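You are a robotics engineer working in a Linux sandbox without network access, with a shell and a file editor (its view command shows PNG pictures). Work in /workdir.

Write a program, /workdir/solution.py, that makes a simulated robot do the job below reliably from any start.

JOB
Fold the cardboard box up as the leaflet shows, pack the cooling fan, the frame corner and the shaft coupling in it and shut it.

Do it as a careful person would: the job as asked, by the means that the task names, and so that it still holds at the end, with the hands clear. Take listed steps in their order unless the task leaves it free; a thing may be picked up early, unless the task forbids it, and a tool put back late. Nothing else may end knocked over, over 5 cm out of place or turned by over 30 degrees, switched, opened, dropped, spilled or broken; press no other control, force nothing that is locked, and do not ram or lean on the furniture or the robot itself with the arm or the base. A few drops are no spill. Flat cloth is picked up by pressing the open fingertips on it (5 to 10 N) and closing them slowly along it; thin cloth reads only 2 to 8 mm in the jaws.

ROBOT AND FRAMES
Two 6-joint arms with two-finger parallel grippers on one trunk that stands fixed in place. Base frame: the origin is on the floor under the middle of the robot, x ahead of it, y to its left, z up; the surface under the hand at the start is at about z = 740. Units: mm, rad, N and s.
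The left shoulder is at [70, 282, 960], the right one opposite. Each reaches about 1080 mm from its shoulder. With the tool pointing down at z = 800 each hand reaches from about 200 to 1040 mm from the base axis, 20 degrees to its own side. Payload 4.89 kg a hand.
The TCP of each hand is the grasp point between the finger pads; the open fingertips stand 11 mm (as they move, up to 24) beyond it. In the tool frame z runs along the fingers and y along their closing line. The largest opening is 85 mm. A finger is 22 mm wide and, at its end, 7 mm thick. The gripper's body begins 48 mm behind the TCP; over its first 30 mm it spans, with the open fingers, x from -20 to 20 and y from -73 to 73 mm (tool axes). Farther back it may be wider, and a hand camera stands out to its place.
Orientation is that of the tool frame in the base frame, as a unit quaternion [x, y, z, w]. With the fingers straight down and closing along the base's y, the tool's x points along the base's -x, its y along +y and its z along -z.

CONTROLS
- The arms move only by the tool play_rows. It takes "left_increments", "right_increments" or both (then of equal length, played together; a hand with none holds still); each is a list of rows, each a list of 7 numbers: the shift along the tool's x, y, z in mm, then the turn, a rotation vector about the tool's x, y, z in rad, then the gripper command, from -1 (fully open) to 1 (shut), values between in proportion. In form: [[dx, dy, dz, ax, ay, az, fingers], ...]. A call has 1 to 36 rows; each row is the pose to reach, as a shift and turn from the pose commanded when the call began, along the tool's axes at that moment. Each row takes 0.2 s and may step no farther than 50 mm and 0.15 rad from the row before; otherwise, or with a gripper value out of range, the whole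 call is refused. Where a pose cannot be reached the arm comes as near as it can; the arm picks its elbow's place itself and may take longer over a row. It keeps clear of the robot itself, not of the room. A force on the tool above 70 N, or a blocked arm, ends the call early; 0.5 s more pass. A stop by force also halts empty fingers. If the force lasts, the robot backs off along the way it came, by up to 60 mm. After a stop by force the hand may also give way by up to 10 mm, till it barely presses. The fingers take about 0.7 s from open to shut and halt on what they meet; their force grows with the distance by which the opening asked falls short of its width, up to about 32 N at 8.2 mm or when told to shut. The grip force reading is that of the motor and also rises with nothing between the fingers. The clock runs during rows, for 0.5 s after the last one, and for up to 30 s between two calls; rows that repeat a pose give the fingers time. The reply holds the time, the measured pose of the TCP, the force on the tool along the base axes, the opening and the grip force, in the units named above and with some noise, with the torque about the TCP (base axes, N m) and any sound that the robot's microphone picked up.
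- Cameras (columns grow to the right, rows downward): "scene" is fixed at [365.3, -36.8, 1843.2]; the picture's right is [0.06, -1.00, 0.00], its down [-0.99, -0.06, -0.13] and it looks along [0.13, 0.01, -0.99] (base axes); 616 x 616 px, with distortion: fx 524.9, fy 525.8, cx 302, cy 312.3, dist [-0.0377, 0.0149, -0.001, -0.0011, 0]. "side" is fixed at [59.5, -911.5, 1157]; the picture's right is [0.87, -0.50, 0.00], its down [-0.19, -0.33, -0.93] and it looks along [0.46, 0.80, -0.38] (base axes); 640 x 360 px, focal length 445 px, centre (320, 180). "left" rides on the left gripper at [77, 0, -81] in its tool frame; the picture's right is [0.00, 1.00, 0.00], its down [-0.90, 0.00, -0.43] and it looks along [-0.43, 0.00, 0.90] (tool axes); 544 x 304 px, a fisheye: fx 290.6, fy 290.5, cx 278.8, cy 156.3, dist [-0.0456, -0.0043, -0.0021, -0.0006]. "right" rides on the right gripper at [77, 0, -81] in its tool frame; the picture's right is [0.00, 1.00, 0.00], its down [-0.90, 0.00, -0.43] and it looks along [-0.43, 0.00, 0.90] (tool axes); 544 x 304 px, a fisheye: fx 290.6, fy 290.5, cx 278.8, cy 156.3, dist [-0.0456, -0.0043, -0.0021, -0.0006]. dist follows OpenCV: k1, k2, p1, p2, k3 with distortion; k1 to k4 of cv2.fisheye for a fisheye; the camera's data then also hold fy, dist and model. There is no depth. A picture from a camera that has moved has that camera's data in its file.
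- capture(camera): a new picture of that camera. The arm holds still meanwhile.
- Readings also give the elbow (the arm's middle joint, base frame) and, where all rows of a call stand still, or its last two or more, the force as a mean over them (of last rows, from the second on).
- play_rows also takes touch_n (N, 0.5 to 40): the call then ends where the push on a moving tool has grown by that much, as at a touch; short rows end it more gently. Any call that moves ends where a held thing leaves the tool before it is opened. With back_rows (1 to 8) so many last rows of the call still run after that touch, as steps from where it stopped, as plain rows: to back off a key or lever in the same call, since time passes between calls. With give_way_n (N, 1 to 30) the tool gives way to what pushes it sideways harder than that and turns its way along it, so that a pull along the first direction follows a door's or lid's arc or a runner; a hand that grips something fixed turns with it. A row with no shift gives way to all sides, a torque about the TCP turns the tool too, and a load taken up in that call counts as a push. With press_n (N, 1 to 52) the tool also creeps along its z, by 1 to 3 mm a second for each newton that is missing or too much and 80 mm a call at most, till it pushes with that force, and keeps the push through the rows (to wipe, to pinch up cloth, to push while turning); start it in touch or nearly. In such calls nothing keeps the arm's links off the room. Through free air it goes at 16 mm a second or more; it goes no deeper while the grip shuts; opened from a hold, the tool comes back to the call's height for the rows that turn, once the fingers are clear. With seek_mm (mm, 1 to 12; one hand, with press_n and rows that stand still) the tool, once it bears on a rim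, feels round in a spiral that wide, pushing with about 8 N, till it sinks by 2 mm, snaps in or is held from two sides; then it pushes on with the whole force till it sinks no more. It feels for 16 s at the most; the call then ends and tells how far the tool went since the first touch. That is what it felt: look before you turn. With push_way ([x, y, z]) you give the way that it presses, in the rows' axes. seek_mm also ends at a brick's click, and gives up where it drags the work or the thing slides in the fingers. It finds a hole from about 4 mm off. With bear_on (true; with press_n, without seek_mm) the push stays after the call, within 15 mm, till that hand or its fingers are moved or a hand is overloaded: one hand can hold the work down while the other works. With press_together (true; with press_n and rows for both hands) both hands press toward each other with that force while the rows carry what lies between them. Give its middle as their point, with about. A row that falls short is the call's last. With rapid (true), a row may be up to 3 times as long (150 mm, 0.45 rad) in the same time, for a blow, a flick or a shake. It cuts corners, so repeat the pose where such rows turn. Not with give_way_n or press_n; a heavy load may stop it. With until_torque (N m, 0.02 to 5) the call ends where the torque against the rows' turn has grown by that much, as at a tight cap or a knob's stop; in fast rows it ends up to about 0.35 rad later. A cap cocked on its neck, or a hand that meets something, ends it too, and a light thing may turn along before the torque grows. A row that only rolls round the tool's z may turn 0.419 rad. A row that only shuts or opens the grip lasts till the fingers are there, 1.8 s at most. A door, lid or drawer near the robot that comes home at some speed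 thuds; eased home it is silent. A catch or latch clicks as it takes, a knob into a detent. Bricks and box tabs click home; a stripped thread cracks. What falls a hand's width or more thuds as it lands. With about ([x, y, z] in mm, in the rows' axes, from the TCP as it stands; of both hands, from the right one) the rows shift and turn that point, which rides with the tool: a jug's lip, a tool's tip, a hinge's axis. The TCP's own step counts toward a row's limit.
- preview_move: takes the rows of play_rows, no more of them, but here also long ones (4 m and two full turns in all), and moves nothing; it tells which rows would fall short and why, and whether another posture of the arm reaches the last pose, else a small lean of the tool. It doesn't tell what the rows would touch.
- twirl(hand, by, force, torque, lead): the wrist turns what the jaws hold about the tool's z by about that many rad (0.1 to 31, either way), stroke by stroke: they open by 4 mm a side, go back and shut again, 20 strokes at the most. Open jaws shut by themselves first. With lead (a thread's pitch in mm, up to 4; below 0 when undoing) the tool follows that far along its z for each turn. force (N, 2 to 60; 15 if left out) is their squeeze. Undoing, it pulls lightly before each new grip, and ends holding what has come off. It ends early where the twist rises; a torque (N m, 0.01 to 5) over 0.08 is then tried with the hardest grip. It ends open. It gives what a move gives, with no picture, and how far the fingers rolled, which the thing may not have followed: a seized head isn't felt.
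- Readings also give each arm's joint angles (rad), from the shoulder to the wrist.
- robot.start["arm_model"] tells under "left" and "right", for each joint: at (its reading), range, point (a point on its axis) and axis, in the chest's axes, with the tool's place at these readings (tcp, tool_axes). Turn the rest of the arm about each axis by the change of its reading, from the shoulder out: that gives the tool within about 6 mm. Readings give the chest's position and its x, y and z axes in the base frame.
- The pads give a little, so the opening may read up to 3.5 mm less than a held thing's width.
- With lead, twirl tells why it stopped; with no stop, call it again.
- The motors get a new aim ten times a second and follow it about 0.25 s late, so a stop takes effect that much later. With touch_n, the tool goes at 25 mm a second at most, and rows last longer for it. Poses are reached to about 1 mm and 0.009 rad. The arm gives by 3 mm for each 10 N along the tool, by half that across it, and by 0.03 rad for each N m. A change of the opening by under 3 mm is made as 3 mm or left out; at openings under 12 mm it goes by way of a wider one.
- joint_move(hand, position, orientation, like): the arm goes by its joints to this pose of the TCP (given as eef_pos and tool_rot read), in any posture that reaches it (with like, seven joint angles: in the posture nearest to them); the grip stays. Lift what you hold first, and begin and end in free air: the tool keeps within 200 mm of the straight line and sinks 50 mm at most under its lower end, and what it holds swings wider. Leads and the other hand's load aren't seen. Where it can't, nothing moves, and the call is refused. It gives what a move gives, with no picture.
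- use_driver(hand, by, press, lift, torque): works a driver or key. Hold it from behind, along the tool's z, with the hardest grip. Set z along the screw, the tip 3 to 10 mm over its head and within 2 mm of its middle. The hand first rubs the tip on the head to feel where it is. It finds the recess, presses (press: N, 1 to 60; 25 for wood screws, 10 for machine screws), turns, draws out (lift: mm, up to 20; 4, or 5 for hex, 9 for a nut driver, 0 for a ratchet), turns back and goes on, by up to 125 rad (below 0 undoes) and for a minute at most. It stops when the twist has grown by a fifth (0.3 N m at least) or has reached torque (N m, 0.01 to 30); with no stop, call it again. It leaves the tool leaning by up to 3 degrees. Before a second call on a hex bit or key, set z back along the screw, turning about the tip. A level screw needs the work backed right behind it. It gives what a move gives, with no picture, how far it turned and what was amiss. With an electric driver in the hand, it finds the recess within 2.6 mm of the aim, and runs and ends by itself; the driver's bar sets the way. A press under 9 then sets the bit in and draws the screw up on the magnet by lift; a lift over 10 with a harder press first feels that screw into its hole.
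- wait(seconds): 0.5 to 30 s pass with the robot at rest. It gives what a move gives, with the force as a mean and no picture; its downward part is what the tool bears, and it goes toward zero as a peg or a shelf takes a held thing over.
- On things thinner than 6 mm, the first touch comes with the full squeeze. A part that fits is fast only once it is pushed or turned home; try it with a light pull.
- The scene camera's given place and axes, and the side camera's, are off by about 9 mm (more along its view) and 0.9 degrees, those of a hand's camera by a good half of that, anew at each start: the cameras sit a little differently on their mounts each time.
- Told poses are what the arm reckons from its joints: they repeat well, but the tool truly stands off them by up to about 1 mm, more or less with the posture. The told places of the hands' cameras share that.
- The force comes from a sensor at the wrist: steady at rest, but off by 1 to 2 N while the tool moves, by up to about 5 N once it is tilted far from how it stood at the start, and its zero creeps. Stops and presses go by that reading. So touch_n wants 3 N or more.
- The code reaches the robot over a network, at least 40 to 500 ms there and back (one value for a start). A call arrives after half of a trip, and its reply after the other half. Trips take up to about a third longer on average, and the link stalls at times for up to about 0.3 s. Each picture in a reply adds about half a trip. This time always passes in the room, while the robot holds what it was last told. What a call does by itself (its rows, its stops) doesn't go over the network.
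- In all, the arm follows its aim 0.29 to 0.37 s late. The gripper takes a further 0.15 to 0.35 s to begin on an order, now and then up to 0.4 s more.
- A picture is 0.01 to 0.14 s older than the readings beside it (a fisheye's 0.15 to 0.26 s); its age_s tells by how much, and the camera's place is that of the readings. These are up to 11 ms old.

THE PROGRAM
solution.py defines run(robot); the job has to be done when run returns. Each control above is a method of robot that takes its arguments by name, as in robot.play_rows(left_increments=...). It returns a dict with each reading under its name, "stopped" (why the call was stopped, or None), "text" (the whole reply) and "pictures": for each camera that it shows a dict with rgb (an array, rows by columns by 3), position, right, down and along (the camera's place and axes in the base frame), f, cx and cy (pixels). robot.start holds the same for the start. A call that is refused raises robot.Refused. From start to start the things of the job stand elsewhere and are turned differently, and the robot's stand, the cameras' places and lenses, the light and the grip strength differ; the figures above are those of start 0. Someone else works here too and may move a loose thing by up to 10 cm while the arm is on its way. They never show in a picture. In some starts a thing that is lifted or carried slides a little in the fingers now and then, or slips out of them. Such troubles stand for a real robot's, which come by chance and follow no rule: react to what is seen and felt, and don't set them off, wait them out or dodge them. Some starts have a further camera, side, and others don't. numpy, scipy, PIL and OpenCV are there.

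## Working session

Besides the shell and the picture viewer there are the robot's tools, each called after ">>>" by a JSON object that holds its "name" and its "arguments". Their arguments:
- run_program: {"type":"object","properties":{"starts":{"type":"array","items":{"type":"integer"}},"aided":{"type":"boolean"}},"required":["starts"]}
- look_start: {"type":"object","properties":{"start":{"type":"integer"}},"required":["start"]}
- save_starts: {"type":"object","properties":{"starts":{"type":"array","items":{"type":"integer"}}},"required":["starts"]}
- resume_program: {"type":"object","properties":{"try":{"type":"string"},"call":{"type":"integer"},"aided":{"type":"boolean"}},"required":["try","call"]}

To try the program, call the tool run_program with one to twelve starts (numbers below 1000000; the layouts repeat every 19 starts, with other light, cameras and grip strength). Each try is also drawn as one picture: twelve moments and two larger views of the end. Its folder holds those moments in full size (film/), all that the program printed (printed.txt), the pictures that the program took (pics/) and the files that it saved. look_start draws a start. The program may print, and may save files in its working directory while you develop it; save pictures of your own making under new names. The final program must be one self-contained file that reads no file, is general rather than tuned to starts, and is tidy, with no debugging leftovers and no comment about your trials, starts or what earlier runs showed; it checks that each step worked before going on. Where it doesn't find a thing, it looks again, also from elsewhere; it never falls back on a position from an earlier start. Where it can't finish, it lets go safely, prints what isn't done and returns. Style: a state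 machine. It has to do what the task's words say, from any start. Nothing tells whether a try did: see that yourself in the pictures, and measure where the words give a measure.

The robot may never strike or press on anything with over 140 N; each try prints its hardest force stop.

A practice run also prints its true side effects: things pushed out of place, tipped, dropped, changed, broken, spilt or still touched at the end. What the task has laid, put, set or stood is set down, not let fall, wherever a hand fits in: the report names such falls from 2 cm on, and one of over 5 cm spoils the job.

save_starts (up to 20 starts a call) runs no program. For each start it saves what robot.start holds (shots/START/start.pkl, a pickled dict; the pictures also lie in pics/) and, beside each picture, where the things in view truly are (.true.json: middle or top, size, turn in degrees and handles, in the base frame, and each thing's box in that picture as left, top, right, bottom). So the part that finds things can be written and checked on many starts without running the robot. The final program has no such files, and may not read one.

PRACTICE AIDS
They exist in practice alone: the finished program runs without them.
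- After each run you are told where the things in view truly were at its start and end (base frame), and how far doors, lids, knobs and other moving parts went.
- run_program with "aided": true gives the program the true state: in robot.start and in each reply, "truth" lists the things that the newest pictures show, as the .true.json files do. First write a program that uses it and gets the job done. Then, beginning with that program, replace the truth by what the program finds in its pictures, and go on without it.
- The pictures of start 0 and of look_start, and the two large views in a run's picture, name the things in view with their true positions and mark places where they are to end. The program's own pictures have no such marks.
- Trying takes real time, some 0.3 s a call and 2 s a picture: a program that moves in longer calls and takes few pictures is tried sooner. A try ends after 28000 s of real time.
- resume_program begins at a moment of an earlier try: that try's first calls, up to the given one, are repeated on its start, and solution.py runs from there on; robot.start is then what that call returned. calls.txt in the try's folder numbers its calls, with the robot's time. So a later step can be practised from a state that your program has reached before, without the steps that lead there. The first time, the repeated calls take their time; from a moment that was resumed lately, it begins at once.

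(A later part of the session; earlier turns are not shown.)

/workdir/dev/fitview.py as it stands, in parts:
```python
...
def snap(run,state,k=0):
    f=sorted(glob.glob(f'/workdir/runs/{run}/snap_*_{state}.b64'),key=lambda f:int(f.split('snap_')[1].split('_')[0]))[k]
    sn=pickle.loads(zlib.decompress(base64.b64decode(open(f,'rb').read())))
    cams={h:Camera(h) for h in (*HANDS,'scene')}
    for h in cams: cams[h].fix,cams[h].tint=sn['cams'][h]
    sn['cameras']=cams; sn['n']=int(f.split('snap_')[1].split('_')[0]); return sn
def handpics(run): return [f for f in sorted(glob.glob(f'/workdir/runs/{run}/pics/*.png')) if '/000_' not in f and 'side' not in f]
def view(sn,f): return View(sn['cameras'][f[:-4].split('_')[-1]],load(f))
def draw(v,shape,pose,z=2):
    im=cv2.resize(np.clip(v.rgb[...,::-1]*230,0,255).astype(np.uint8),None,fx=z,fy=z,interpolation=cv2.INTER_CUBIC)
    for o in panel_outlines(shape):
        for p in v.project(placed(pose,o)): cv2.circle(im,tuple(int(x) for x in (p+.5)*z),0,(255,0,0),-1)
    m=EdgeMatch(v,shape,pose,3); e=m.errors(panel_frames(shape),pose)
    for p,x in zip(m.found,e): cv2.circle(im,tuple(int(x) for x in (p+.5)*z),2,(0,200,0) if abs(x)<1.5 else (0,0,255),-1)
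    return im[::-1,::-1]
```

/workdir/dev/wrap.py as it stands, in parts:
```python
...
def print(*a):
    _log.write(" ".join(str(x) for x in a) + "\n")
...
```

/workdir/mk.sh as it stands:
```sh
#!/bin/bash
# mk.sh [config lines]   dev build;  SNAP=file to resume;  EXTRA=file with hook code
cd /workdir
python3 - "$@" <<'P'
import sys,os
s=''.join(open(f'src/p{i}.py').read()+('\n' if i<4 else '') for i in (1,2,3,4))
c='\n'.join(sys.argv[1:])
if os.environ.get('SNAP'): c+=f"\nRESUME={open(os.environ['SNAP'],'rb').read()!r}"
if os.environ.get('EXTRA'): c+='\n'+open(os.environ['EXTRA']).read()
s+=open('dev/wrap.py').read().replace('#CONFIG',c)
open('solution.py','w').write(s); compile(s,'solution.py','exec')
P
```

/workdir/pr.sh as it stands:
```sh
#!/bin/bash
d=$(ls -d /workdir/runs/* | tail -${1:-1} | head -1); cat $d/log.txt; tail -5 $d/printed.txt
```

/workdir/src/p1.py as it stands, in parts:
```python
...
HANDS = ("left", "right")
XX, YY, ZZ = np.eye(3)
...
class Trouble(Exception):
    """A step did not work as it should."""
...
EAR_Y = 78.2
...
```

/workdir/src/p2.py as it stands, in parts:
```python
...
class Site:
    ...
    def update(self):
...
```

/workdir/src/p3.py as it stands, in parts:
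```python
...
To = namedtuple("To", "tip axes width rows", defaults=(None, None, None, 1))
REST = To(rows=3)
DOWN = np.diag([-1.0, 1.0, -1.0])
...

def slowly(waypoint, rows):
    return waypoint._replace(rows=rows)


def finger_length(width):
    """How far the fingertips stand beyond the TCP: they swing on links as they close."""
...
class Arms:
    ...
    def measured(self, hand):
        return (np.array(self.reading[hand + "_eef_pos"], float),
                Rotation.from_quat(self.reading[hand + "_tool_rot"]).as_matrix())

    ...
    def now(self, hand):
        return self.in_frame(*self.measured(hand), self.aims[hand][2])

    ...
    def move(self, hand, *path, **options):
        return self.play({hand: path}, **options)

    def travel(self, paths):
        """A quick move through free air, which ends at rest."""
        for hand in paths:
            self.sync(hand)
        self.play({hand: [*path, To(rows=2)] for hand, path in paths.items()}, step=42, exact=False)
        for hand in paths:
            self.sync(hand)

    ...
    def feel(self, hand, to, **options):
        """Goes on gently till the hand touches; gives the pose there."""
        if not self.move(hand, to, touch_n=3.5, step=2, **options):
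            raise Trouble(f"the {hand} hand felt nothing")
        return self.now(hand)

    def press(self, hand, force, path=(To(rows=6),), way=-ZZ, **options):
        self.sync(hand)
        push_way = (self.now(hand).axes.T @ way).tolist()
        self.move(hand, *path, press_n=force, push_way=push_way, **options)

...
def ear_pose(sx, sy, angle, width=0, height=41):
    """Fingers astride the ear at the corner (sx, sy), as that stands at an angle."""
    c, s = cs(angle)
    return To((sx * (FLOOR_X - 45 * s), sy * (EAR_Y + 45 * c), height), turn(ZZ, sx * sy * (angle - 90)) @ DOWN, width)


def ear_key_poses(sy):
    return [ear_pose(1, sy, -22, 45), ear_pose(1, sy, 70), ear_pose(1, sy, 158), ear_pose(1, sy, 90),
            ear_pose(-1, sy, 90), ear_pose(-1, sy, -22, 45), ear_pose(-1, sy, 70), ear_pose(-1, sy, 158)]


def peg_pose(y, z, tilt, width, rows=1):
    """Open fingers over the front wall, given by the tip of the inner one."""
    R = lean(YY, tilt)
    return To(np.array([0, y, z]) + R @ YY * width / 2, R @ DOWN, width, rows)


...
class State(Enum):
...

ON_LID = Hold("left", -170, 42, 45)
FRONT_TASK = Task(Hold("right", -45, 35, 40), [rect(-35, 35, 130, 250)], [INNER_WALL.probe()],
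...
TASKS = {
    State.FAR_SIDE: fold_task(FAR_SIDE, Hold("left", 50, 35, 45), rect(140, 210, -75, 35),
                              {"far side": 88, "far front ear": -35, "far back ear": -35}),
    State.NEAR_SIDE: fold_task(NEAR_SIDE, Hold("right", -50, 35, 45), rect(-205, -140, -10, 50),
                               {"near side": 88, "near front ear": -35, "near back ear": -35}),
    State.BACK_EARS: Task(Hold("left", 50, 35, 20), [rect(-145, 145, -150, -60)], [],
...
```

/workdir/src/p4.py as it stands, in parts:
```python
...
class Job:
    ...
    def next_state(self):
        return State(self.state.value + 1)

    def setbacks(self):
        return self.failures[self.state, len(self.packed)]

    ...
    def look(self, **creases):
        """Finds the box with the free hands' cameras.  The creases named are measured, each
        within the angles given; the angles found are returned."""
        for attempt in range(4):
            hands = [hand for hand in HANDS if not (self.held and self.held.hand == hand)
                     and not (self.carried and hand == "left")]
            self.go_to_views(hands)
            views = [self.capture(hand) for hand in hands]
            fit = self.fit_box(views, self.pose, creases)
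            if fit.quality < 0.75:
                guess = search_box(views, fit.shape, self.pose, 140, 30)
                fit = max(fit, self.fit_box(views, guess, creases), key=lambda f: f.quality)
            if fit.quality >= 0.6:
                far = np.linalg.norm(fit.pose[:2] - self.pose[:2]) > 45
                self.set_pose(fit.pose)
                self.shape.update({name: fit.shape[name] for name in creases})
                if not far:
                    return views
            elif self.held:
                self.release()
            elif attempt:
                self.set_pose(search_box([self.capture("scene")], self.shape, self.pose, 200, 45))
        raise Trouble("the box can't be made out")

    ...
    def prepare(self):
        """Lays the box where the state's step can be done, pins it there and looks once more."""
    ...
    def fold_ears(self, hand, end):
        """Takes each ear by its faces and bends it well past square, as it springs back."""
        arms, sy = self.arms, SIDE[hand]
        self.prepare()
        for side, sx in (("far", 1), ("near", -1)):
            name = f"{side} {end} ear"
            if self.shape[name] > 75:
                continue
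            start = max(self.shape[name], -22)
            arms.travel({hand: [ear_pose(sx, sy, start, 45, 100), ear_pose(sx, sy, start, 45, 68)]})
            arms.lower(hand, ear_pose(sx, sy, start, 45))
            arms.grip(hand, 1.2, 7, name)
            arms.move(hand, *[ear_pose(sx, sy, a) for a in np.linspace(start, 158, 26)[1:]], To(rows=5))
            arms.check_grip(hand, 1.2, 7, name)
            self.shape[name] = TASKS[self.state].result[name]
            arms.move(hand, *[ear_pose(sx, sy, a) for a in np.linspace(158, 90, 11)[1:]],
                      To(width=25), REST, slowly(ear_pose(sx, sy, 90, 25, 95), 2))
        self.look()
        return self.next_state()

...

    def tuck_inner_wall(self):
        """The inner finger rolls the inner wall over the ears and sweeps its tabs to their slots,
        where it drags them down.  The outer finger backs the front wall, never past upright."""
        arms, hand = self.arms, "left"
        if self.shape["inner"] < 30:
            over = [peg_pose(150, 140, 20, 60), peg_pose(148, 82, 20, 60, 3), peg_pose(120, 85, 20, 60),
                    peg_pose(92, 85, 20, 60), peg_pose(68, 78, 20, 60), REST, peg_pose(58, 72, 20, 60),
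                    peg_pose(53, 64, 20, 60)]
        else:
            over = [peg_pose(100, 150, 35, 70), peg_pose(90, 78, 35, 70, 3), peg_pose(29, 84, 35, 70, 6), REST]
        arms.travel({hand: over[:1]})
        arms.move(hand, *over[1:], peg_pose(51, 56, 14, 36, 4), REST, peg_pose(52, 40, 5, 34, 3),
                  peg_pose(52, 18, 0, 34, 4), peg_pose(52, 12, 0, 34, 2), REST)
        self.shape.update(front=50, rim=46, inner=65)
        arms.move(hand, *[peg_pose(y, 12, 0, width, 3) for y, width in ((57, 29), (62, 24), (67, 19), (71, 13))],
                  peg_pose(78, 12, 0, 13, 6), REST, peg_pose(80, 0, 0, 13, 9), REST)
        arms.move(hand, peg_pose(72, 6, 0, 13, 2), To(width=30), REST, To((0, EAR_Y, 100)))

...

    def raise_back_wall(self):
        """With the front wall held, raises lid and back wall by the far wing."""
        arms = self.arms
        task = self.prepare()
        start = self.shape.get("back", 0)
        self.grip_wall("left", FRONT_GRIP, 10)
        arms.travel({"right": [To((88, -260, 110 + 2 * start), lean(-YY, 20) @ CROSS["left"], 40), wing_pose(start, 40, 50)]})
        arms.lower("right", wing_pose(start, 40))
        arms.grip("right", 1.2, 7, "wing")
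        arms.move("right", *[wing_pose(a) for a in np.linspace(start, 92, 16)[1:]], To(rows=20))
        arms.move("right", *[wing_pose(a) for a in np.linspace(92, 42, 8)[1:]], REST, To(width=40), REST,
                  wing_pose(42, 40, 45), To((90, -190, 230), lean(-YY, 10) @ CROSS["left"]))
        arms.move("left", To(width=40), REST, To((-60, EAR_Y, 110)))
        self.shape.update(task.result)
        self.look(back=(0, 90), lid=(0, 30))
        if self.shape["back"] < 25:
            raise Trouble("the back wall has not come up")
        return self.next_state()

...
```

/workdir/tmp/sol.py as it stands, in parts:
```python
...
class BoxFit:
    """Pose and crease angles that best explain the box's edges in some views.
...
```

```bash
cd /workdir && ./pr.sh | cut -c1-330
```

```text
== INNER_WALL #0 309s pics 0 F.back ear=86 N.back ear=85 F.side=88 N.side=88 F.front ear=86 N.front ear=86 front=45 inner=6 rim=25
    #2 312s L [ -0.2 178.4 130.1] F[ 0.8 -0.2  0.3] w60  
    #3 319s L [-0.4 67.3 13.2] F[-0.1 -1.8  3.5] w34  F.side=90 N.side=90 F.front ear=90 N.front ear=91 front=90 inner=51 rim=98
        f90.5 r98.0 i51.2 sum239.7 tab Y46.30 z7.73 sides 90.3 90.5 ears 90.5 91.3 box [ 516. -299.    0.]
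    #4 325s L [-0.3 82.2 12.5] F[  1.2 -10.5  -1.2] w26  N.front ear=90 inner=100 rim=73
        f89.3 r72.9 i99.5 sum261.7 tab Y67.62 z3.88 sides 90.2 90.4 ears 89.6 89.6 box [ 516. -299.    0.]
    #5 328s L [-0.6 88.4 12.5] F[  1.6 -10.1  -5.1] w26  inner=110 rim=70
        f90.0 r70.4 i109.6 sum270.0 tab Y75.00 z3.51 sides 90.2 90.4 ears 89.6 89.6 box [ 516. -298.    0.]
    #6 332s L [-0.  88.7  6.3] F[  0.1 -10.1   5.6] w26 heard: click, click inner=100 rim=80
        f89.7 r80.2 i100.2 sum270.1 tab Y75.09 z2.41 sides 90.2 90.4 ears 89.6 89.6 box [ 516. -298.    0.]
    #7 335s L [-0.2 82.7 95.6] F[ 0.2 -0.5  0.3] w24  inner=98
        f89.6 r80.7 i98.5 sum268.8 tab Y73.92 z2.37 sides 90.2 90.4 ears 89.6 89.6 box [ 516. -298.    0.]
    #8 337s L [ 0.1 76.8 72. ] F[ 0.2 -0.2  0.5] w0  
    #9 340s L [-0.6 76.  59.2] F[-0.1 -0.2  0.9] w0 stopped in row 10 (left hand): touch 
    #10 342s L [ 0.3 75.9 58.4] F[-0.2  0.7  9.5] w0  
        f90.1 r80.8 i98.4 sum269.3 tab Y73.92 z2.30 sides 90.2 90.4 ears 89.7 89.7 box [ 516. -298.    0.]
    #11 345s L [ 0.1 75.7 57.5] F[-1.8  0.3 18.9] w0  inner=90 rim=89
        f90.4 r89.4 i89.9 sum269.7 tab Y73.93 z1.22 sides 90.2 90.4 ears 90.0 90.0 box [ 516. -298.    0.]
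    #12 348s L [ 0.1 75.4 56.7] F[-4.7  3.5 34.8] w0  inner=85 rim=94
        f90.5 r94.0 i85.3 sum269.8 tab Y73.95 z0.66 sides 90.2 90.4 ears 90.1 90.1 box [ 516. -298.    0.]
    #13 350s L [-0.1 77.9 72.6] F[-0.   0.1 -0.1] w0  
        f89.5 r94.1 i85.2 sum268.8 tab Y73.94 z0.78 sides 90.2 90.4 ears 89.6 89.6 box [ 516. -298.    0.]
== end #13 350s pics 1 {}
```

```bash
cd /workdir && for s in 5 8 9; do echo "#### $s"; awk '/== FAR_SIDE/{f=1} /== FRONT_WALL/{print; f=0} f' runs/033_start$s/log.txt | grep "ear=\|== \|plan" | sed 's/F\[[^]]*\]//' | cut -c1-200; done
```

```text
#### 5
== FAR_SIDE #11 17s pics 7 
    #25 60s R [ 38.3 -20.1  23.4]  w31  F.back ear=-58 F.side=153 F.front ear=-58
    #26 62s R [ 92.1 -19.9  89.6]  w30  F.back ear=-39 F.side=88 F.front ear=-39
== NEAR_SIDE #28 67s pics 9 
  plan NEAR_SIDE from [ 473.7 -186.6   -6.8] margin [-1.4] to [ 510.  -296.6    0. ] work [18.2] body [30.] 1 previews 1.4s
    #55 141s L [-38.7  20.6  24.9]  w31  N.back ear=-52 N.front ear=-53 N.side=151
    #56 144s L [-91.8  19.8  90. ]  w30  N.back ear=-38 N.front ear=-38 N.side=87
== BACK_EARS #58 148s pics 15 
    #69 178s R [ 114.  -119.7   41.8]  w3  F.back ear=-22
    #70 185s R [ 79.4 -36.5  42.3]  w3  F.back ear=158
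    #71 189s R [ 51.7 -78.3  95.1]  w25  F.back ear=86
    #74 199s R [-112.9 -119.9   40.3]  w3  N.back ear=-22 N.side=90
    #75 206s R [-79.  -38.4  40.4]  w3  N.back ear=157
    #76 210s R [-51.4 -77.9  94.5]  w25  N.back ear=86 N.side=88
== FRONT_EARS #78 213s pics 17 
    #89 241s L [113.1 119.9  41.1]  w3  F.front ear=-22
    #90 248s L [79.1 38.  41.8]  w3  F.side=90 F.front ear=157
    #91 253s L [51.5 77.7 95.7]  w25  F.front ear=86
    #94 263s L [-113.5  119.7   41.3]  w3  N.front ear=-22 N.side=90
    #95 270s L [-79.3  36.4  41.3]  w3  N.front ear=157
    #96 275s L [-51.8  78.5  94.5]  w25  N.front ear=86 N.side=88
== FRONT_WALL #98 277s pics 19 
#### 8
== FAR_SIDE #11 14s pics 7 
    #25 49s R [ 39.  -19.2  24.3]  w31  F.back ear=-55 F.side=152 F.front ear=-55
    #26 51s R [ 92.8 -19.3  89.9]  w30  F.back ear=-39 F.side=87 F.front ear=-39
== NEAR_SIDE #28 55s pics 9 
  plan NEAR_SIDE from [ 430.7 -305.    34.3] margin [-75.1] to [ 530. -335.    0.] work [17.1] body [28.8] 1 previews 1.3s
    #55 117s L [-37.8  20.   24.7]  w30  N.back ear=-48 N.front ear=-49 N.side=150
    #56 119s L [-91.6  20.5  90.9]  w30  N.back ear=-37 N.front ear=-37 N.side=86
== BACK_EARS #58 123s pics 15 
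    #69 146s R [ 113.5 -119.4   40.6]  w3  F.back ear=-22 F.side=89
    #70 153s R [ 79.3 -37.6  40.9]  w3  F.back ear=157
    #71 157s R [ 51.3 -77.6  94.2]  w25  F.back ear=85
    #74 166s R [-113.  -119.9   41.4]  w3  N.back ear=-22 N.side=90
    #75 172s R [-78.4 -38.5  41.1]  w3  N.back ear=157
    #76 177s R [-50.7 -78.2  94.2]  w25  N.back ear=84 N.side=87
== FRONT_EARS #78 179s pics 17 
    #89 202s L [113.5 120.   40.8]  w3  F.front ear=-22
    #90 208s L [79.2 36.5 40.7]  w3  F.front ear=157
    #91 213s L [51.5 78.7 95. ]  w25  F.front ear=84
    #94 221s L [-113.7  118.8   41.3]  w3  N.front ear=-21 N.side=90
    #95 228s L [-79.2  35.1  41.5]  w3  N.front ear=158
    #96 232s L [-51.6  78.2  94.4]  w25  N.front ear=85 N.side=87
== FRONT_WALL #98 234s pics 19 
#### 9
== FAR_SIDE #11 14s pics 7 
  plan FAR_SIDE from [420.8 -54.7   1.3] margin [-18.4] to [370.  -54.7   1.3] work [32.5] body [30.] 1 previews 0.2s
    #37 68s R [ 37.6 -20.1  23. ]  w30  F.side=154 F.front ear=-60 F.back ear=-60
    #38 70s R [ 92.  -20.1  88.1]  w30  F.side=88 F.front ear=-39 F.back ear=-39
== NEAR_SIDE #40 74s pics 13 
  plan NEAR_SIDE from [375.  -54.8   1.3] margin [-30.7] to [ 450.  -214.8    0. ] work [33.2] body [27.6] 1 previews 1.3s
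    #67 139s L [-38.6  19.7  23.3]  w30  N.side=153 N.front ear=-58 N.back ear=-58
    #68 141s L [-91.9  19.2  89.5]  w30  N.side=88 N.front ear=-39 N.back ear=-39
== BACK_EARS #70 145s pics 19 
    #81 170s R [ 113.3 -119.9   41.6]  w3  F.back ear=-22
    #82 177s R [ 79.1 -36.9  41.5]  w3  F.side=90 F.back ear=157
    #83 181s R [ 51.6 -78.6  95.4]  w25  F.back ear=85
    #86 190s R [-112.8 -119.5   40.6]  w3  N.side=90 N.back ear=-22
    #87 197s R [-78.3 -38.3  40.5]  w3  N.back ear=157
    #88 201s R [-51.3 -78.   94.4]  w25  N.back ear=85
== FRONT_EARS #90 204s pics 21 
    #101 228s L [113.4 119.9  40.8]  w3  F.front ear=-22
    #102 235s L [79.3 35.8 41.1]  w3  F.front ear=158
    #103 239s L [51.6 77.7 94.1]  w25  F.front ear=85
    #106 248s L [-113.6  119.4   41.2]  w3  N.front ear=-22
    #107 254s L [-79.4  35.   41.2]  w3  N.front ear=158
    #108 259s L [-51.9  78.7  94.6]  w25  N.front ear=85
== FRONT_WALL #110 262s pics 23 
```

```bash
cd /workdir && python3 - <<'P'
s=open('src/p4.py').read()
a=s.index("    def tuck_inner_wall(self):"); b=s.index("    def raise_back_wall(self):")
s=s[:a]+'''    def roll_inner_wall(self):
        """The inner finger rolls the inner wall over the ears and down to the floor, while the
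        outer one backs the front wall, never past upright."""
        arms, hand = self.arms, "left"
        if self.shape["inner"] < 30:
            over = [peg_pose(150, 140, 20, 60), peg_pose(148, 82, 20, 60, 3), peg_pose(120, 85, 20, 60),
                    peg_pose(92, 85, 20, 60), peg_pose(68, 78, 20, 60), REST, peg_pose(58, 72, 20, 60),
                    peg_pose(53, 64, 20, 60)]
        else:
            over = [peg_pose(100, 150, 35, 70), peg_pose(90, 78, 35, 70, 3), peg_pose(29, 84, 35, 70, 6), REST]
        arms.travel({hand: over[:1]})
        self.shape.update(SPRUNG)
        arms.move(hand, *over[1:], peg_pose(51, 56, 14, 36, 4), REST, peg_pose(52, 40, 5, 34, 3),
                  peg_pose(52, 18, 0, 34, 4), peg_pose(52, 12, 0, 34, 2), REST)
        arms.move(hand, *[peg_pose(y, 12, 0, width, 3) for y, width in ((57, 29), (62, 24), (67, 19), (71, 13))],
                  peg_pose(74, 12, 0, 13, 3), peg_pose(74, 12, 0, 24, 2), REST)

    def lock_inner_wall(self):
        """Sweeps the inner wall's tabs along the floor to their slots and drags them down into
        these, where they are heard to click.  Then presses the rim square."""
        arms, hand = self.arms, "left"
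        task = self.prepare()
        if arms.clicks < TABS:
            self.roll_inner_wall()
            for force in (17, 20, 23):
                for push, height, rows in ((force, 14, 8), (12, 2, 10)):
                    arms.press(hand, push, [To((*arms.now(hand).tip[:2], height), rows=rows), REST], way=YY)
                if arms.clicks >= TABS:
                    break
            arms.move(hand, peg_pose(68, 6, 0, 24, 3), REST, To((0, EAR_Y, 100)))
        if arms.clicks:
            for x, force in ((0, 21), (53, 33), (-53, 33)):
                arms.travel({hand: [To((x, 77, 95), DOWN, 0), To((x, 77, 72))]})
                arms.feel(hand, To((x, 77, 50)))
                arms.press(hand, force, [To(rows=10)])
                arms.move(hand, To((x, 77, 90), rows=3))
                if arms.clicks >= TABS:
                    self.shape.update(task.result)
                    break
        self.look(front=(35, 90))
        if self.shape["front"] < 78:
            arms.clicks = 0
            self.shape.update(SPRUNG, front=self.shape["front"])
        if arms.clicks < TABS:
            raise Trouble("the tabs have not gone home")
        return self.next_state()

'''+s[b:]
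s=s.replace("fit.shape[name] for name in creases","fit.shape.get(name, 0) for name in creases")
s=s.replace("max(self.shape[name], -22)","max(self.shape[name], -30)")
s=s.replace("slowly(ear_pose(sx, sy, 90, 25, 95), 2)","ear_pose(sx, sy, 90, 25, 95)._replace(rows=2)")
open('src/p4.py','w').write(s)
s=open('src/p3.py').read()
s=s.replace("ear_pose(1, sy, -22, 45)","ear_pose(1, sy, -30, 45)").replace("ear_pose(-1, sy, -22, 45)","ear_pose(-1, sy, -30, 45)").replace('ear": -35','ear": -38')
s=s.replace('''def slowly(waypoint, rows):
    return waypoint._replace(rows=rows)


''','')
s=s.replace('''ON_LID = Hold''','''TABS = 2
SPRUNG = {"front": 50, "rim": 55, "inner": 55}
ON_LID = Hold''')
open('src/p3.py','w').write(s)
P
cat > dev/x3.py <<'P'
STOP='FAR_WING'
def HOOK(job,state):
    if state is State.INNER_WALL and not job.setbacks():
        for h in HANDS[:1]: job.arms.aims[h]=(*job.arms.measured(h),24)
        job.shape.update(SPRUNG); job.look(front=(35,90)); print(job.shape)
P
SNAP=runs/033_start5/snap_111_INNER_WALL.b64 EXTRA=dev/x3.py ./mk.sh "VERBOSE=2"; sed -n 116,120p runs/035_start5/calls.txt
```

```text
116 326.2 s play_rows
117 330.0 s play_rows
118 332.9 s play_rows
119 334.9 s play_rows
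120 337.7 s play_rows
```

>>> {"name": "resume_program", "arguments": {"try": "035_start5", "call": 118, "aided": true}}

```text
start 5: the program ran to its end; ended at 383 s after 17 calls; force stops 0; side effects: spares is still touched; picture: runs/037_start5/film.png
truly, at the start (base frame, mm): cardboard box middle [472.0, -186.0, 741.0], turned 174.0 degrees; cooling fan middle [669.0, 101.0, 758.0], turned -134.0 degrees; cardboard box inside top [472.0, -188.0, 743.0], turned 174.0 degrees; frame corner middle [613.0, 166.0, 762.0], turned -148.0 degrees; shaft coupling middle [558.0, 231.0, 763.0], turned -140.0 degrees; cardboard box left back ear middle [584.0, -307.0, 741.0], turned to 0.0 degrees (shut 90.0, open 0.0); cardboard box leaflet middle [812.0, -261.0, 873.0], turned -103.0 degrees; cardboard box left side middle [596.0, -200.0, 741.0], turned to 0.0 degrees (shut 90.0, open 0.0); cardboard box left lid wing middle [561.0, -414.0, 741.0], turned to 0.0 degrees (shut 90.0, open 0.0); cardboard box back wall middle [460.0, -294.0, 741.0], turned to -0.0 degrees (shut 90.0, open 0.0); spares board middle [613.0, 166.0, 744.0], turned -140.0 degrees; cardboard box lid middle [449.0, -398.0, 741.0], turned to 0.0 degrees (shut 90.0, open 0.0); cardboard box left front ear middle [608.0, -93.0, 741.0], turned to -0.0 degrees (shut 90.0, open 0.0); cardboard box lid flap middle [437.0, -497.0, 741.0], turned to 0.0 degrees (shut 90.0, open 0.0); cardboard box front wall middle [485.0, -77.0, 741.0], turned to -0.0 degrees (shut 90.0, open 0.0); cardboard box right back ear middle [337.0, -279.0, 741.0], turned to 0.0 degrees (shut 90.0, open 0.0)
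truly, at the end (base frame, mm): cardboard box middle [515.0, -296.0, 741.0], turned 180.0 degrees; cooling fan middle [669.0, 101.0, 758.0], turned -134.0 degrees; cardboard box inside top [515.0, -298.0, 743.0], turned 180.0 degrees; frame corner middle [613.0, 166.0, 762.0], turned -148.0 degrees; shaft coupling middle [558.0, 231.0, 763.0], turned -140.0 degrees; cardboard box back wall middle [515.0, -405.0, 742.0], turned to 0.4 degrees (shut 90.0, open 0.0); cardboard box left back ear middle [583.0, -376.0, 769.0], turned to 85.7 degrees (shut 90.0, open 0.0); cardboard box right back ear middle [448.0, -377.0, 769.0], turned to 85.3 degrees (shut 90.0, open 0.0); cardboard box left side middle [612.0, -296.0, 769.0], turned to 89.0 degrees (shut 90.0, open 0.0); cardboard box right side middle [418.0, -296.0, 769.0], turned to 89.0 degrees (shut 90.0, open 0.0); cardboard box inner wall middle [515.0, -221.0, 770.0], turned to 94.4 degrees (shut 90.0, open 0.0); cardboard box front wall middle [515.0, -214.0, 769.0], turned to 89.5 degrees (shut 90.0, open 0.0); cardboard box wall top middle [515.0, -217.0, 797.0], turned to 84.9 degrees (shut 90.0, open 0.0); cardboard box left front ear middle [583.0, -218.0, 770.0], turned to 89.6 degrees (shut 90.0, open 0.0); cardboard box lid middle [515.0, -509.0, 742.0], turned to -0.4 degrees (shut 90.0, open 0.0); cardboard box right front ear middle [448.0, -218.0, 770.0], turned to 89.6 degrees (shut 90.0, open 0.0)
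truly, parts that move: cardboard box left back ear turns from 90 (shut) to 0 (open) degrees: 0 at the start, 0 to 85.8 on the way, 85.7 at the end; cardboard box left side turns from 90 (shut) to 0 (open) degrees: 0 at the start, 0 to 90.3 on the way, 89 at the end; cardboard box left lid wing turns from 90 (shut) to 0 (open) degrees: 0 at the start, 0 to 0 on the way, 0 at the end; cardboard box back wall turns from 90 (shut) to 0 (open) degrees: -0 at the start, -0 to 0.5 on the way, 0.4 at the end; cardboard box lid turns from 90 (shut) to 0 (open) degrees: 0 at the start, -0.5 to 0 on the way, -0.4 at the end; cardboard box left front ear turns from 90 (shut) to 0 (open) degrees: -0 at the start, -0 to 90.5 on the way, 89.6 at the end; cardboard box lid flap turns from 90 (shut) to 0 (open) degrees: 0 at the start, 0 to 0 on the way, 0 at the end; cardboard box front wall turns from 90 (shut) to 0 (open) degrees: -0 at the start, -0 to 90.5 on the way, 89.5 at the end
```

```bash
cd /workdir && ./pr.sh | cut -c1-330
```

```text
== INNER_WALL #0 333s pics 0 inner=42 F.back ear=86 N.back ear=85 rim=55 front=51 F.front ear=86 N.front ear=86 F.side=89 N.side=88
    #1 336s L [-40.4 120.  235.2] F[ 0.4 -0.4  0.2] w85  
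  #2 336s fit l q0.70 [70.] [ 515.9 -296.6   -0.5] moved [0.1 3.3 0.2] err [-0.1  0.4 -0.5] {'near side': 87}  0.1s
  #2 336s fit l q0.69 [69.] [ 515.8 -295.6   -0.5] moved [ 0.  -3.7  0.2] err [-0.2  1.4 -0.5] {'near side': 87, 'front': 53, 'rim': 50}  0.1s
{'far side': np.float64(89.05350577034632), 'far front ear': 86, 'far back ear': 86, 'near side': np.float64(92.27399903621813), 'near front ear': 86, 'near back ear': 86, 'front': np.float64(51.17367818506024), 'rim': 55, 'inner': 55}
    #4 340s L [ -0.4 128.4 129.9] F[1.9 0.  1.2] w70  
    #5 347s L [-0.4 68.3 12.6] F[-0.2 -1.3  1.9] w33  inner=69 rim=85 front=88 F.front ear=90 N.front ear=90
    #6 353s L [ 0.3 81.  12.3] F[  2.6 -14.   -1.4] w26  inner=101 rim=72
    #7 356s L [-0.2 87.  12.6] F[  3.2 -15.3  -5.4] w26  inner=110 rim=70 front=90
    #8 360s L [-0.  87.1  7.6] F[  0.9 -12.3   5.4] w26  inner=101 rim=79
    #9 364s L [-0.5 88.4  8. ] F[  2.6 -19.7  -7.5] w27  
    #10 367s L [-0.5 87.9  7.8] F[ -2.  -10.4   5.1] w26 heard: click, click 
    #11 370s L [ 0.2 81.9 96.2] F[ 0.2 -0.3  0.3] w24  inner=99
    #12 372s L [ 0.5 77.3 72.2] F[ 0.1 -0.1  0.3] w0  
    #13 375s L [ 0.2 76.7 59.4] F[ 0.  -0.3  0.3] w0 stopped in row 10 (left hand): touch 
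    #14 378s L [ 1.1 75.3 57.9] F[-1.7 -0.5 20.1] w0  inner=95 rim=85
    #15 380s L [-1.1 77.9 79.5] F[-0.2 -0.2  0. ] w0  
    #16 382s L [-39.5 119.9 234.8] F[ 0.3 -0.3  0. ] w85  
  #17 382s fit l q0.73 [73.] [ 514.3 -295.6    0.1] moved [-1.7  1.   0.6] err [-0.7  0.4  0.1]   0.1s
  #17 382s fit l q0.72 [72.] [ 514.3 -295.6    0.1] moved [-1.7 -3.   0.6] err [-0.7  0.4  0.1]   0.1s
== FAR_WING #17 382s pics 2 
== end #17 382s pics 2 {}
```

```bash
cd /workdir && python3 - <<'P'
s=open('src/p4.py').read()
a=s.index("        if arms.clicks:\n"); b=s.index("    def raise_back_wall(self):")
s=s[:a]+'''        if arms.clicks < TABS:
            self.check_front_wall()
        for x, force in ((0, 26), (53, 33), (-53, 33)):
            arms.travel({hand: [To((x, 77, 95), DOWN, 0), To((x, 77, 72))]})
            arms.feel(hand, To((x, 77, 50)))
            arms.press(hand, force, [To(rows=10)])
            arms.move(hand, To((x, 77, 90), rows=3))
            if arms.clicks >= TABS:
                self.check_front_wall()
                return self.next_state()
        raise Trouble("the tabs have not gone home")

    def check_front_wall(self):
        self.shape.update(TASKS[State.INNER_WALL].result)
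        self.look(front=(35, 90))
        if self.shape["front"] < 78:
            self.arms.clicks = 0
            self.shape.update(SPRUNG)
            raise Trouble("the inner wall has sprung out again")

'''+s[b:]
s=s.replace("(12, 2, 10))","(14, 2, 10))")
open('src/p4.py','w').write(s)
P
awk '/== FAR_WING/{f=1} f' runs/033_start9/log.txt | sed 's/F\[[^]]*\]//' | cut -c1-220 | grep -v "^    #.*w[0-9]* *$"
```

```text
== FAR_WING #136 323s pics 26 
    #142 338s L [  -0.  -169.8    5.9]  w0 stopped in row 9 (left hand): touch 
  #144 340s fit r q0.71 [71.] [ 455.7 -216.8   -0.8] moved [ 1.  -2.5 -0.2] err [ 0.7 -0.8  0.2]   0.1s
  #144 340s fit r q0.71 [71.] [ 455.7 -216.8   -0.8] moved [ 1.  -2.5 -0.2] err [ 0.7 -0.8  0.2]   0.1s
    #147 350s R [ 131.8 -231.4    2.7]  w30 stopped in row 7 (right hand): touch 
    #148 352s R [ 121.6 -232.2    4.6]  w32  F.lid wing=3
    #149 354s R [ 113.  -232.4   30. ]  w32  F.lid wing=36
    #150 355s R [ 126.6 -231.9   18.1]  w30  F.lid wing=13
    #152 365s R [  88.1 -232.1   88.1]  w30  F.lid wing=94
  #154 369s fit r q0.70 [70.] [ 456.4 -217.1   -1.1] moved [ 0.7 -0.3 -0.2] err [ 1.4 -1.1 -0.1] {'far wing': 90}  0.1s
  #154 369s fit r q0.69 [69.] [ 456.3 -217.1   -1.1] moved [ 4.6 -0.3 -0.2] err [ 1.3 -1.1 -0.1]   0.1s
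== NEAR_WING #154 369s pics 28 
  #158 374s fit l+r q0.88 [89. 88.] [ 456.4 -216.8   -1.2] moved [-0.1  0.3 -0.1] err [ 1.4 -0.8 -0.2]   0.2s
  plan NEAR_WING from [ 456.4 -216.8   -1.2] margin [-99.2] to [440.   63.2   0. ] work [26.4] body [61.3] 1 previews 0.7s
    #165 392s L [ -0.1  78.3 109.6]  w35  rim=92 inner=87
  #168 396s fit l+r q0.90 [90. 90.] [440.3  63.   -0.2] moved [ 0.3 -0.2 -0.2] err [ 2.3  0.  -0.2] {'far wing': 95}  0.2s
    #171 405s L [   0.4 -170.     5.5]  w0 stopped in row 8 (left hand): touch 
  #173 407s fit r q0.76 [76.] [439.4  63.    0.1] moved [-0.9 -0.   0.3] err [ 0.4 -0.   0.1] {'far wing': 95}  0.1s
    #176 416s R [-130.2 -231.8    2.6]  w30 stopped in row 6 (right hand): touch 
    #178 419s R [-114.4 -232.6   26.7]  w32  N.lid wing=31
    #179 421s R [-127.8 -232.    18.7]  w30  N.lid wing=10
    #181 432s R [ -87.8 -232.    90.5]  w30  N.lid wing=93
  #183 436s fit r q0.65 [65.] [439.8  62.6   0.4] moved [ 0.5 -0.4  0.3] err [ 0.8 -0.4  0.4] {'far wing': 95}  0.1s
  #183 436s fit r q0.65 [65.] [439.8  62.6   0.4] moved [ 0.5 -0.4  0.3] err [ 0.8 -0.4  0.4] {'far wing': 95}  0.1s
== FLAP #183 436s pics 34 
    #187 443s R [  34.7 -327.9    2.9]  w30 stopped in row 6 (right hand): touch 
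    #189 447s R [  35.6 -311.2   27.8]  w32  lid flap=33
    #190 448s R [  34.8 -324.4   19. ]  w30  lid flap=11
    #192 457s R [  33.7 -286.    89.6]  w30  lid flap=53
  #194 459s fit r q0.64 [64.] [439.6  62.6   0.7] moved [-0.3 -0.1  0.3] err [ 0.6 -0.4 -0.3] {'far wing': 95}  0.1s
  #194 459s fit r q0.64 [64.] [439.6  62.6   0.7] moved [-0.3 -0.1  0.3] err [ 0.6 -0.4 -0.3] {'far wing': 95}  0.1s
== BACK_WALL #194 459s pics 35 
  #199 465s fit l+r q0.79 [78. 80.] [440.6  63.1   0.4] moved [ 1.   0.5 -0.3] err [ 1.6  0.1 -0.6] {'far wing': 95}  0.2s
    #205 482s R [  89.8 -221.5   19.7]  w3  F.lid wing=90
    #206 490s R [ 89.5 -58.7 141.7]  w3  F.back ear=90 lid=3
    #207 495s R [  89.6 -189.7  230. ]  w40  lid=0
  #211 501s fit l+r q0.73 [68. 77.] [439.8  64.3  -0. ] moved [-0.8  1.2 -0.4] err [ 0.8  0.3 -1. ]   0.2s
  #211 501s fit l+r q0.73 [69. 77.] [440.   64.4  -0.1] moved [ 3.4  1.3 -0.5] err [ 1.   0.4 -1.1]   0.2s
Traceback (most recent call last):
  File "solution.py", line 1514, in run
    try: job.run()
         ~~~~~~~^^
  File "solution.py", line 902, in run
    self.state = self.steps[self.state]()
                 ~~~~~~~~~~~~~~~~~~~~~~^^
  File "solution.py", line 1511, in f
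    return step()
  File "solution.py", line 1273, in raise_back_wall
    self.look(back=(0, 90), lid=(0, 30))
    ~~~~~~~~~^^^^^^^^^^^^^^^^^^^^^^^^^^^
  File "solution.py", line 992, in look
    self.shape.update({name: fit.shape[name] for name in creases})
                             ~~~~~~~~~^^^^^^
KeyError: 'lid'

== end #211 501s pics 39 {}
```

```bash
cd /workdir && cat src/p*.py > tmp/sol.py && cat > tmp/t.py <<'P'
from dev.fitview import *
run='033_start9'
sn=snap(run,'BACK_WALL'); pics=handpics(run); print([p.split('/')[-1] for p in pics[-8:]])
shape=dict(sn['plain']['shape']); print(shape)
ims=[]
for f,sh in ((pics[-5],shape),(pics[-4],shape),(pics[-2],{**shape,'back':40}),(pics[-1],{**shape,'back':40})):
    v=view(sn,f); fit=BoxFit([v],sh,sn['plain']['pose']); print(f[-14:],fit.quality,fit.pose)
    ims.append(draw(v,fit.shape,fit.pose))
cv2.imwrite('tmp/a.png',np.vstack([np.hstack(ims[:2]),np.hstack(ims[2:])]))
P
PYTHONPATH=$PYTHONPATH:/workdir python3 tmp/t.py
```

```text
['204_right.png', '210_right.png', '221_right.png', '233_right.png', '237_left.png', '238_right.png', '250_left.png', '251_right.png']
{'far side': 89, 'far front ear': 90, 'far back ear': 86, 'near side': 89, 'near front ear': 90, 'near back ear': 86, 'front': np.float64(89.6145314731253), 'rim': 90, 'inner': 90, 'far wing': np.float64(89.63551326508433), 'near wing': np.float64(90.0), 'flap': np.float64(52.32336399081784)}
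/233_right.png 0.6490384615384616 [439.5  63.    0.7]
s/237_left.png 0.7785234899328859 [439.9  63.6   0.4]
s/250_left.png 0.6412213740458015 [443.9  59.6   0.9]
/251_right.png 0.7700534759358288 [440.5  64.   -0.3]
```

View /workdir/tmp/a.png

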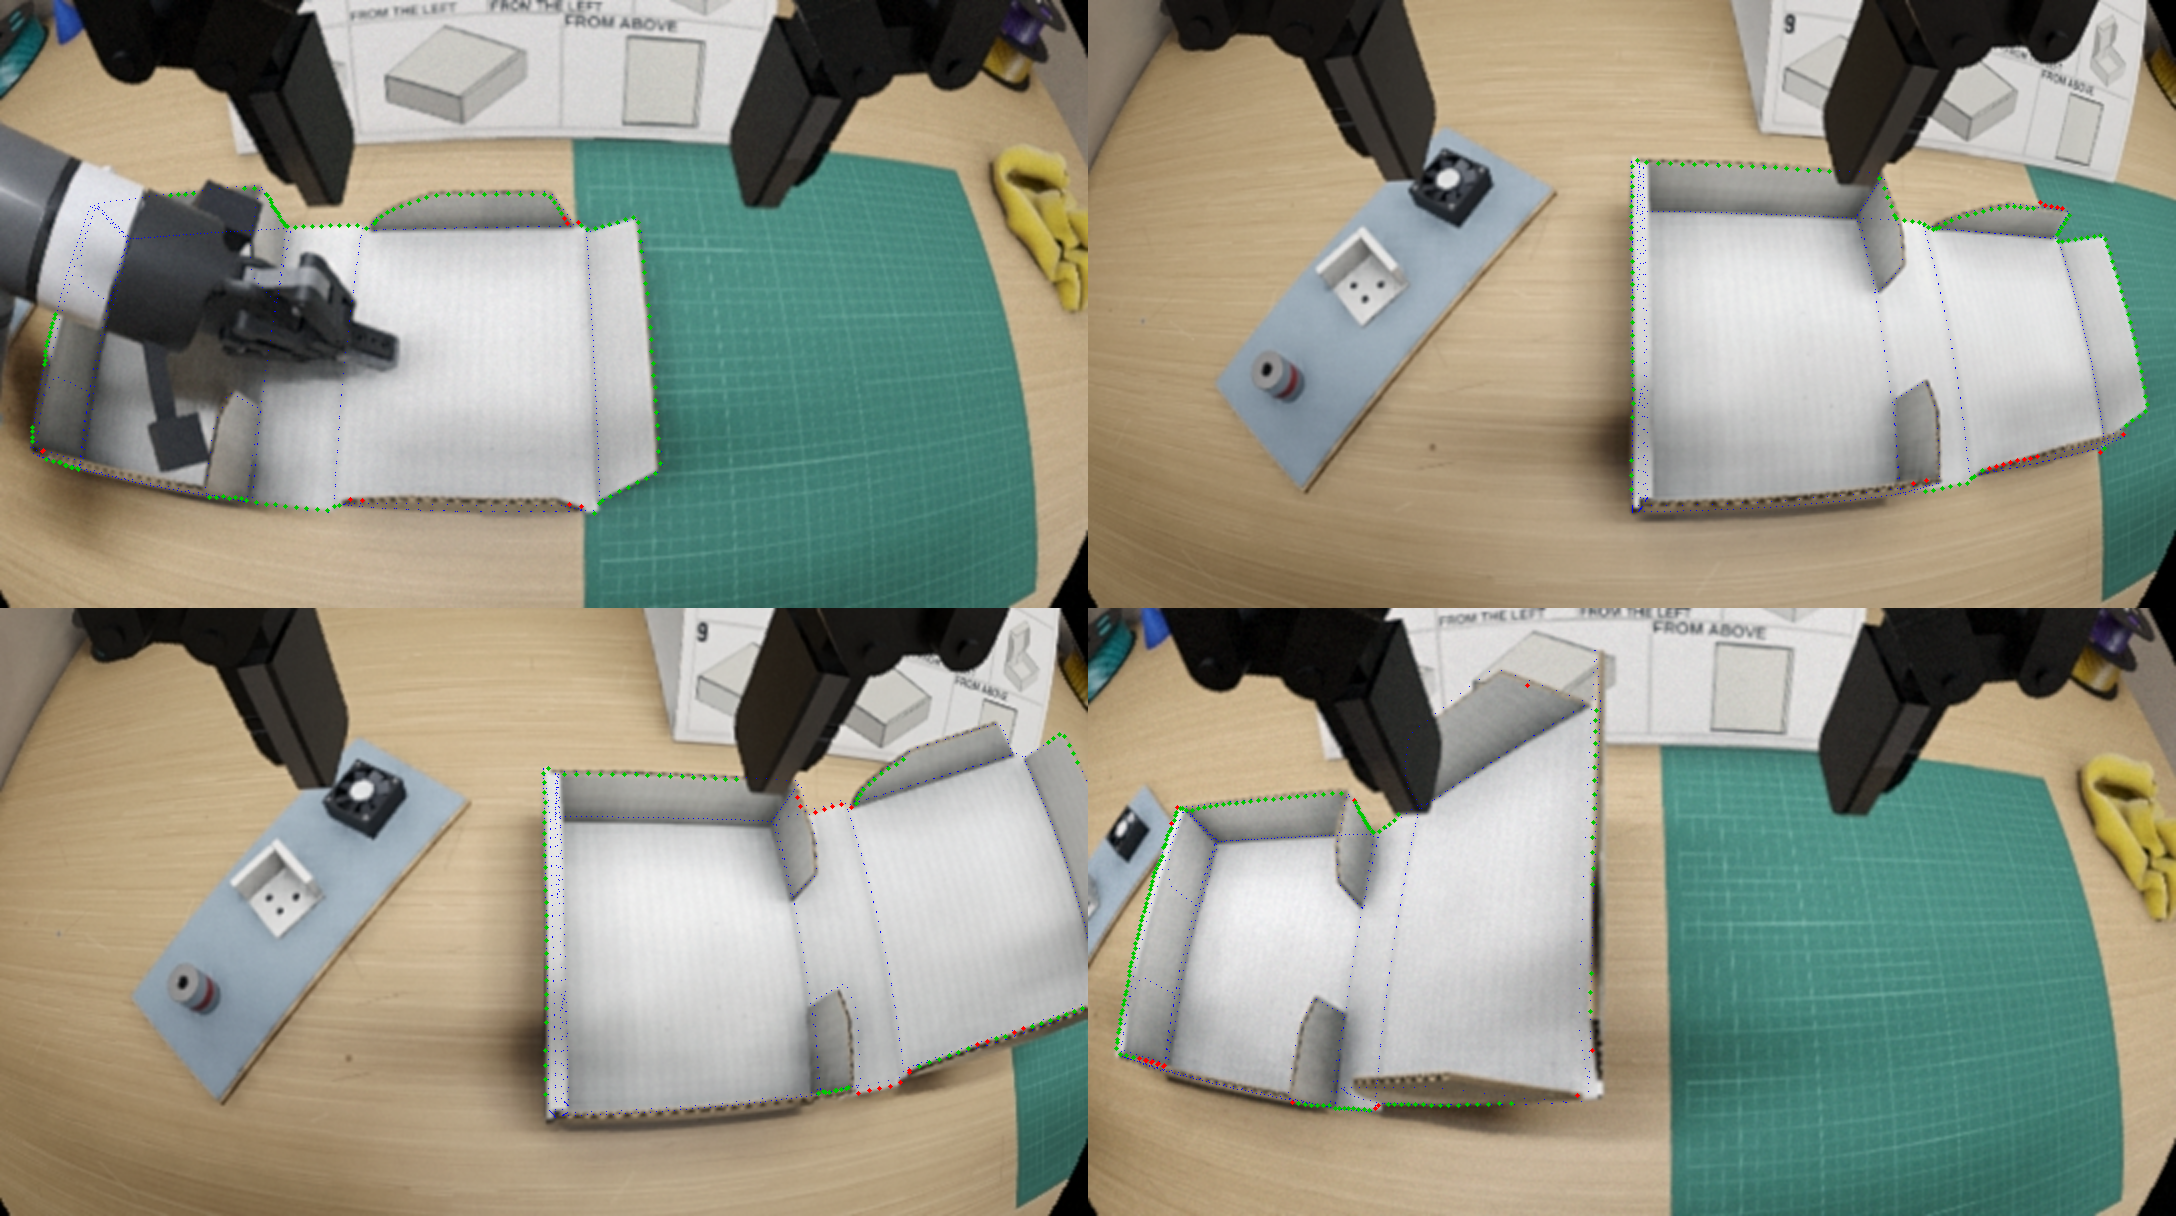

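```bash
cd /workdir && sed -i 's/if fit.quality >= 0.6:/if fit.quality >= 0.5:/' src/p4.py && SNAP=runs/033_start9/snap_194_BACK_WALL.b64 ./mk.sh "VERBOSE=2"
```

```text
(no output)
```

>>> {"name": "resume_program", "arguments": {"try": "033_start9", "call": 194, "aided": true}}

```text
start 9: the program ran to its end; ended at 638 s after 85 calls; force stops 0; side effects: none; picture: runs/038_start9/film.png
truly, at the start (base frame, mm): cardboard box middle [420.0, -55.0, 741.0], turned -179.0 degrees; cooling fan middle [543.0, 267.0, 758.0], turned -118.0 degrees; cardboard box inside top [420.0, -57.0, 743.0], turned -179.0 degrees; frame corner middle [472.0, 315.0, 762.0], turned -132.0 degrees; shaft coupling middle [402.0, 363.0, 763.0], turned -124.0 degrees; cardboard box leaflet middle [707.0, -160.0, 873.0], turned -89.0 degrees; cardboard box left side middle [544.0, -52.0, 741.0], turned to 0.0 degrees (shut 90.0, open 0.0); cardboard box left front ear middle [541.0, 56.0, 741.0], turned to -0.0 degrees (shut 90.0, open 0.0); cardboard box left back ear middle [547.0, -160.0, 741.0], turned to 0.0 degrees (shut 90.0, open 0.0); spares board middle [472.0, 315.0, 744.0], turned -124.0 degrees; cardboard box front wall middle [417.0, 54.0, 741.0], turned to -0.0 degrees (shut 90.0, open 0.0); cardboard box wall top middle [416.0, 85.0, 741.0], turned to -0.0 degrees (shut 90.0, open 0.0); cardboard box inner wall middle [415.0, 115.0, 741.0], turned to -0.0 degrees (shut 90.0, open 0.0); cardboard box back wall middle [423.0, -164.0, 741.0], turned to -0.0 degrees (shut 90.0, open 0.0); cardboard box left lid wing middle [539.0, -269.0, 741.0], turned to 0.0 degrees (shut 90.0, open 0.0); cardboard box right side middle [296.0, -58.0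, 741.0], turned to 0.0 degrees (shut 90.0, open 0.0)
truly, at the end (base frame, mm): cardboard box middle [438.0, 66.0, 741.0], turned 180.0 degrees; cooling fan middle [488.0, 61.0, 753.0], turned -91.0 degrees; cardboard box inside top [438.0, 64.0, 743.0], turned 180.0 degrees; frame corner middle [435.0, 61.0, 757.0], turned -92.0 degrees; shaft coupling middle [385.0, 61.0, 758.0], turned -125.0 degrees; cardboard box wall top middle [439.0, 144.0, 796.0], turned to 90.7 degrees (shut 90.0, open 0.0); cardboard box lid middle [438.0, 58.0, 798.0], turned to 91.4 degrees (shut 90.0, open 0.0); cardboard box lid flap middle [438.0, 136.0, 776.0], turned to 88.2 degrees (shut 90.0, open 0.0); cardboard box right front ear middle [371.0, 144.0, 769.0], turned to 89.6 degrees (shut 90.0, open 0.0); cardboard box front wall middle [439.0, 147.0, 769.0], turned to 89.5 degrees (shut 90.0, open 0.0); cardboard box inner wall middle [439.0, 140.0, 769.0], turned to 88.5 degrees (shut 90.0, open 0.0); cardboard box right lid wing middle [347.0, 62.0, 777.0], turned to 92.3 degrees (shut 90.0, open 0.0); cardboard box right side middle [342.0, 66.0, 769.0], turned to 89.9 degrees (shut 90.0, open 0.0); cardboard box left front ear middle [506.0, 144.0, 769.0], turned to 89.6 degrees (shut 90.0, open 0.0); cardboard box left lid wing middle [530.0, 62.0, 777.0], turned to 90.2 degrees (shut 90.0, open 0.0); cardboard box left side middle [535.0, 65.0, 769.0], turned to 90.0 degrees (shut 90.0, open 0.0)
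truly, parts that move: cardboard box left side turns from 90 (shut) to 0 (open) degrees: 0 at the start, 0 to 153.9 on the way, 90 at the end; cardboard box left front ear turns from 90 (shut) to 0 (open) degrees: -0 at the start, -60.5 to 157.5 on the way, 89.6 at the end; cardboard box left back ear turns from 90 (shut) to 0 (open) degrees: 0 at the start, -60.5 to 157.2 on the way, 89.5 at the end; cardboard box front wall turns from 90 (shut) to 0 (open) degrees: -0 at the start, -0 to 90.5 on the way, 89.5 at the end; cardboard box wall top turns from 90 (shut) to 0 (open) degrees: -0 at the start, -0 to 97.7 on the way, 90.7 at the end; cardboard box inner wall turns from 90 (shut) to 0 (open) degrees: -0 at the start, -0 to 108.3 on the way, 88.5 at the end; cardboard box back wall turns from 90 (shut) to 0 (open) degrees: -0 at the start, -0.2 to 90.5 on the way, 87.6 at the end; cardboard box left lid wing turns from 90 (shut) to 0 (open) degrees: 0 at the start, 0 to 93.8 on the way, 90.2 at the end
```

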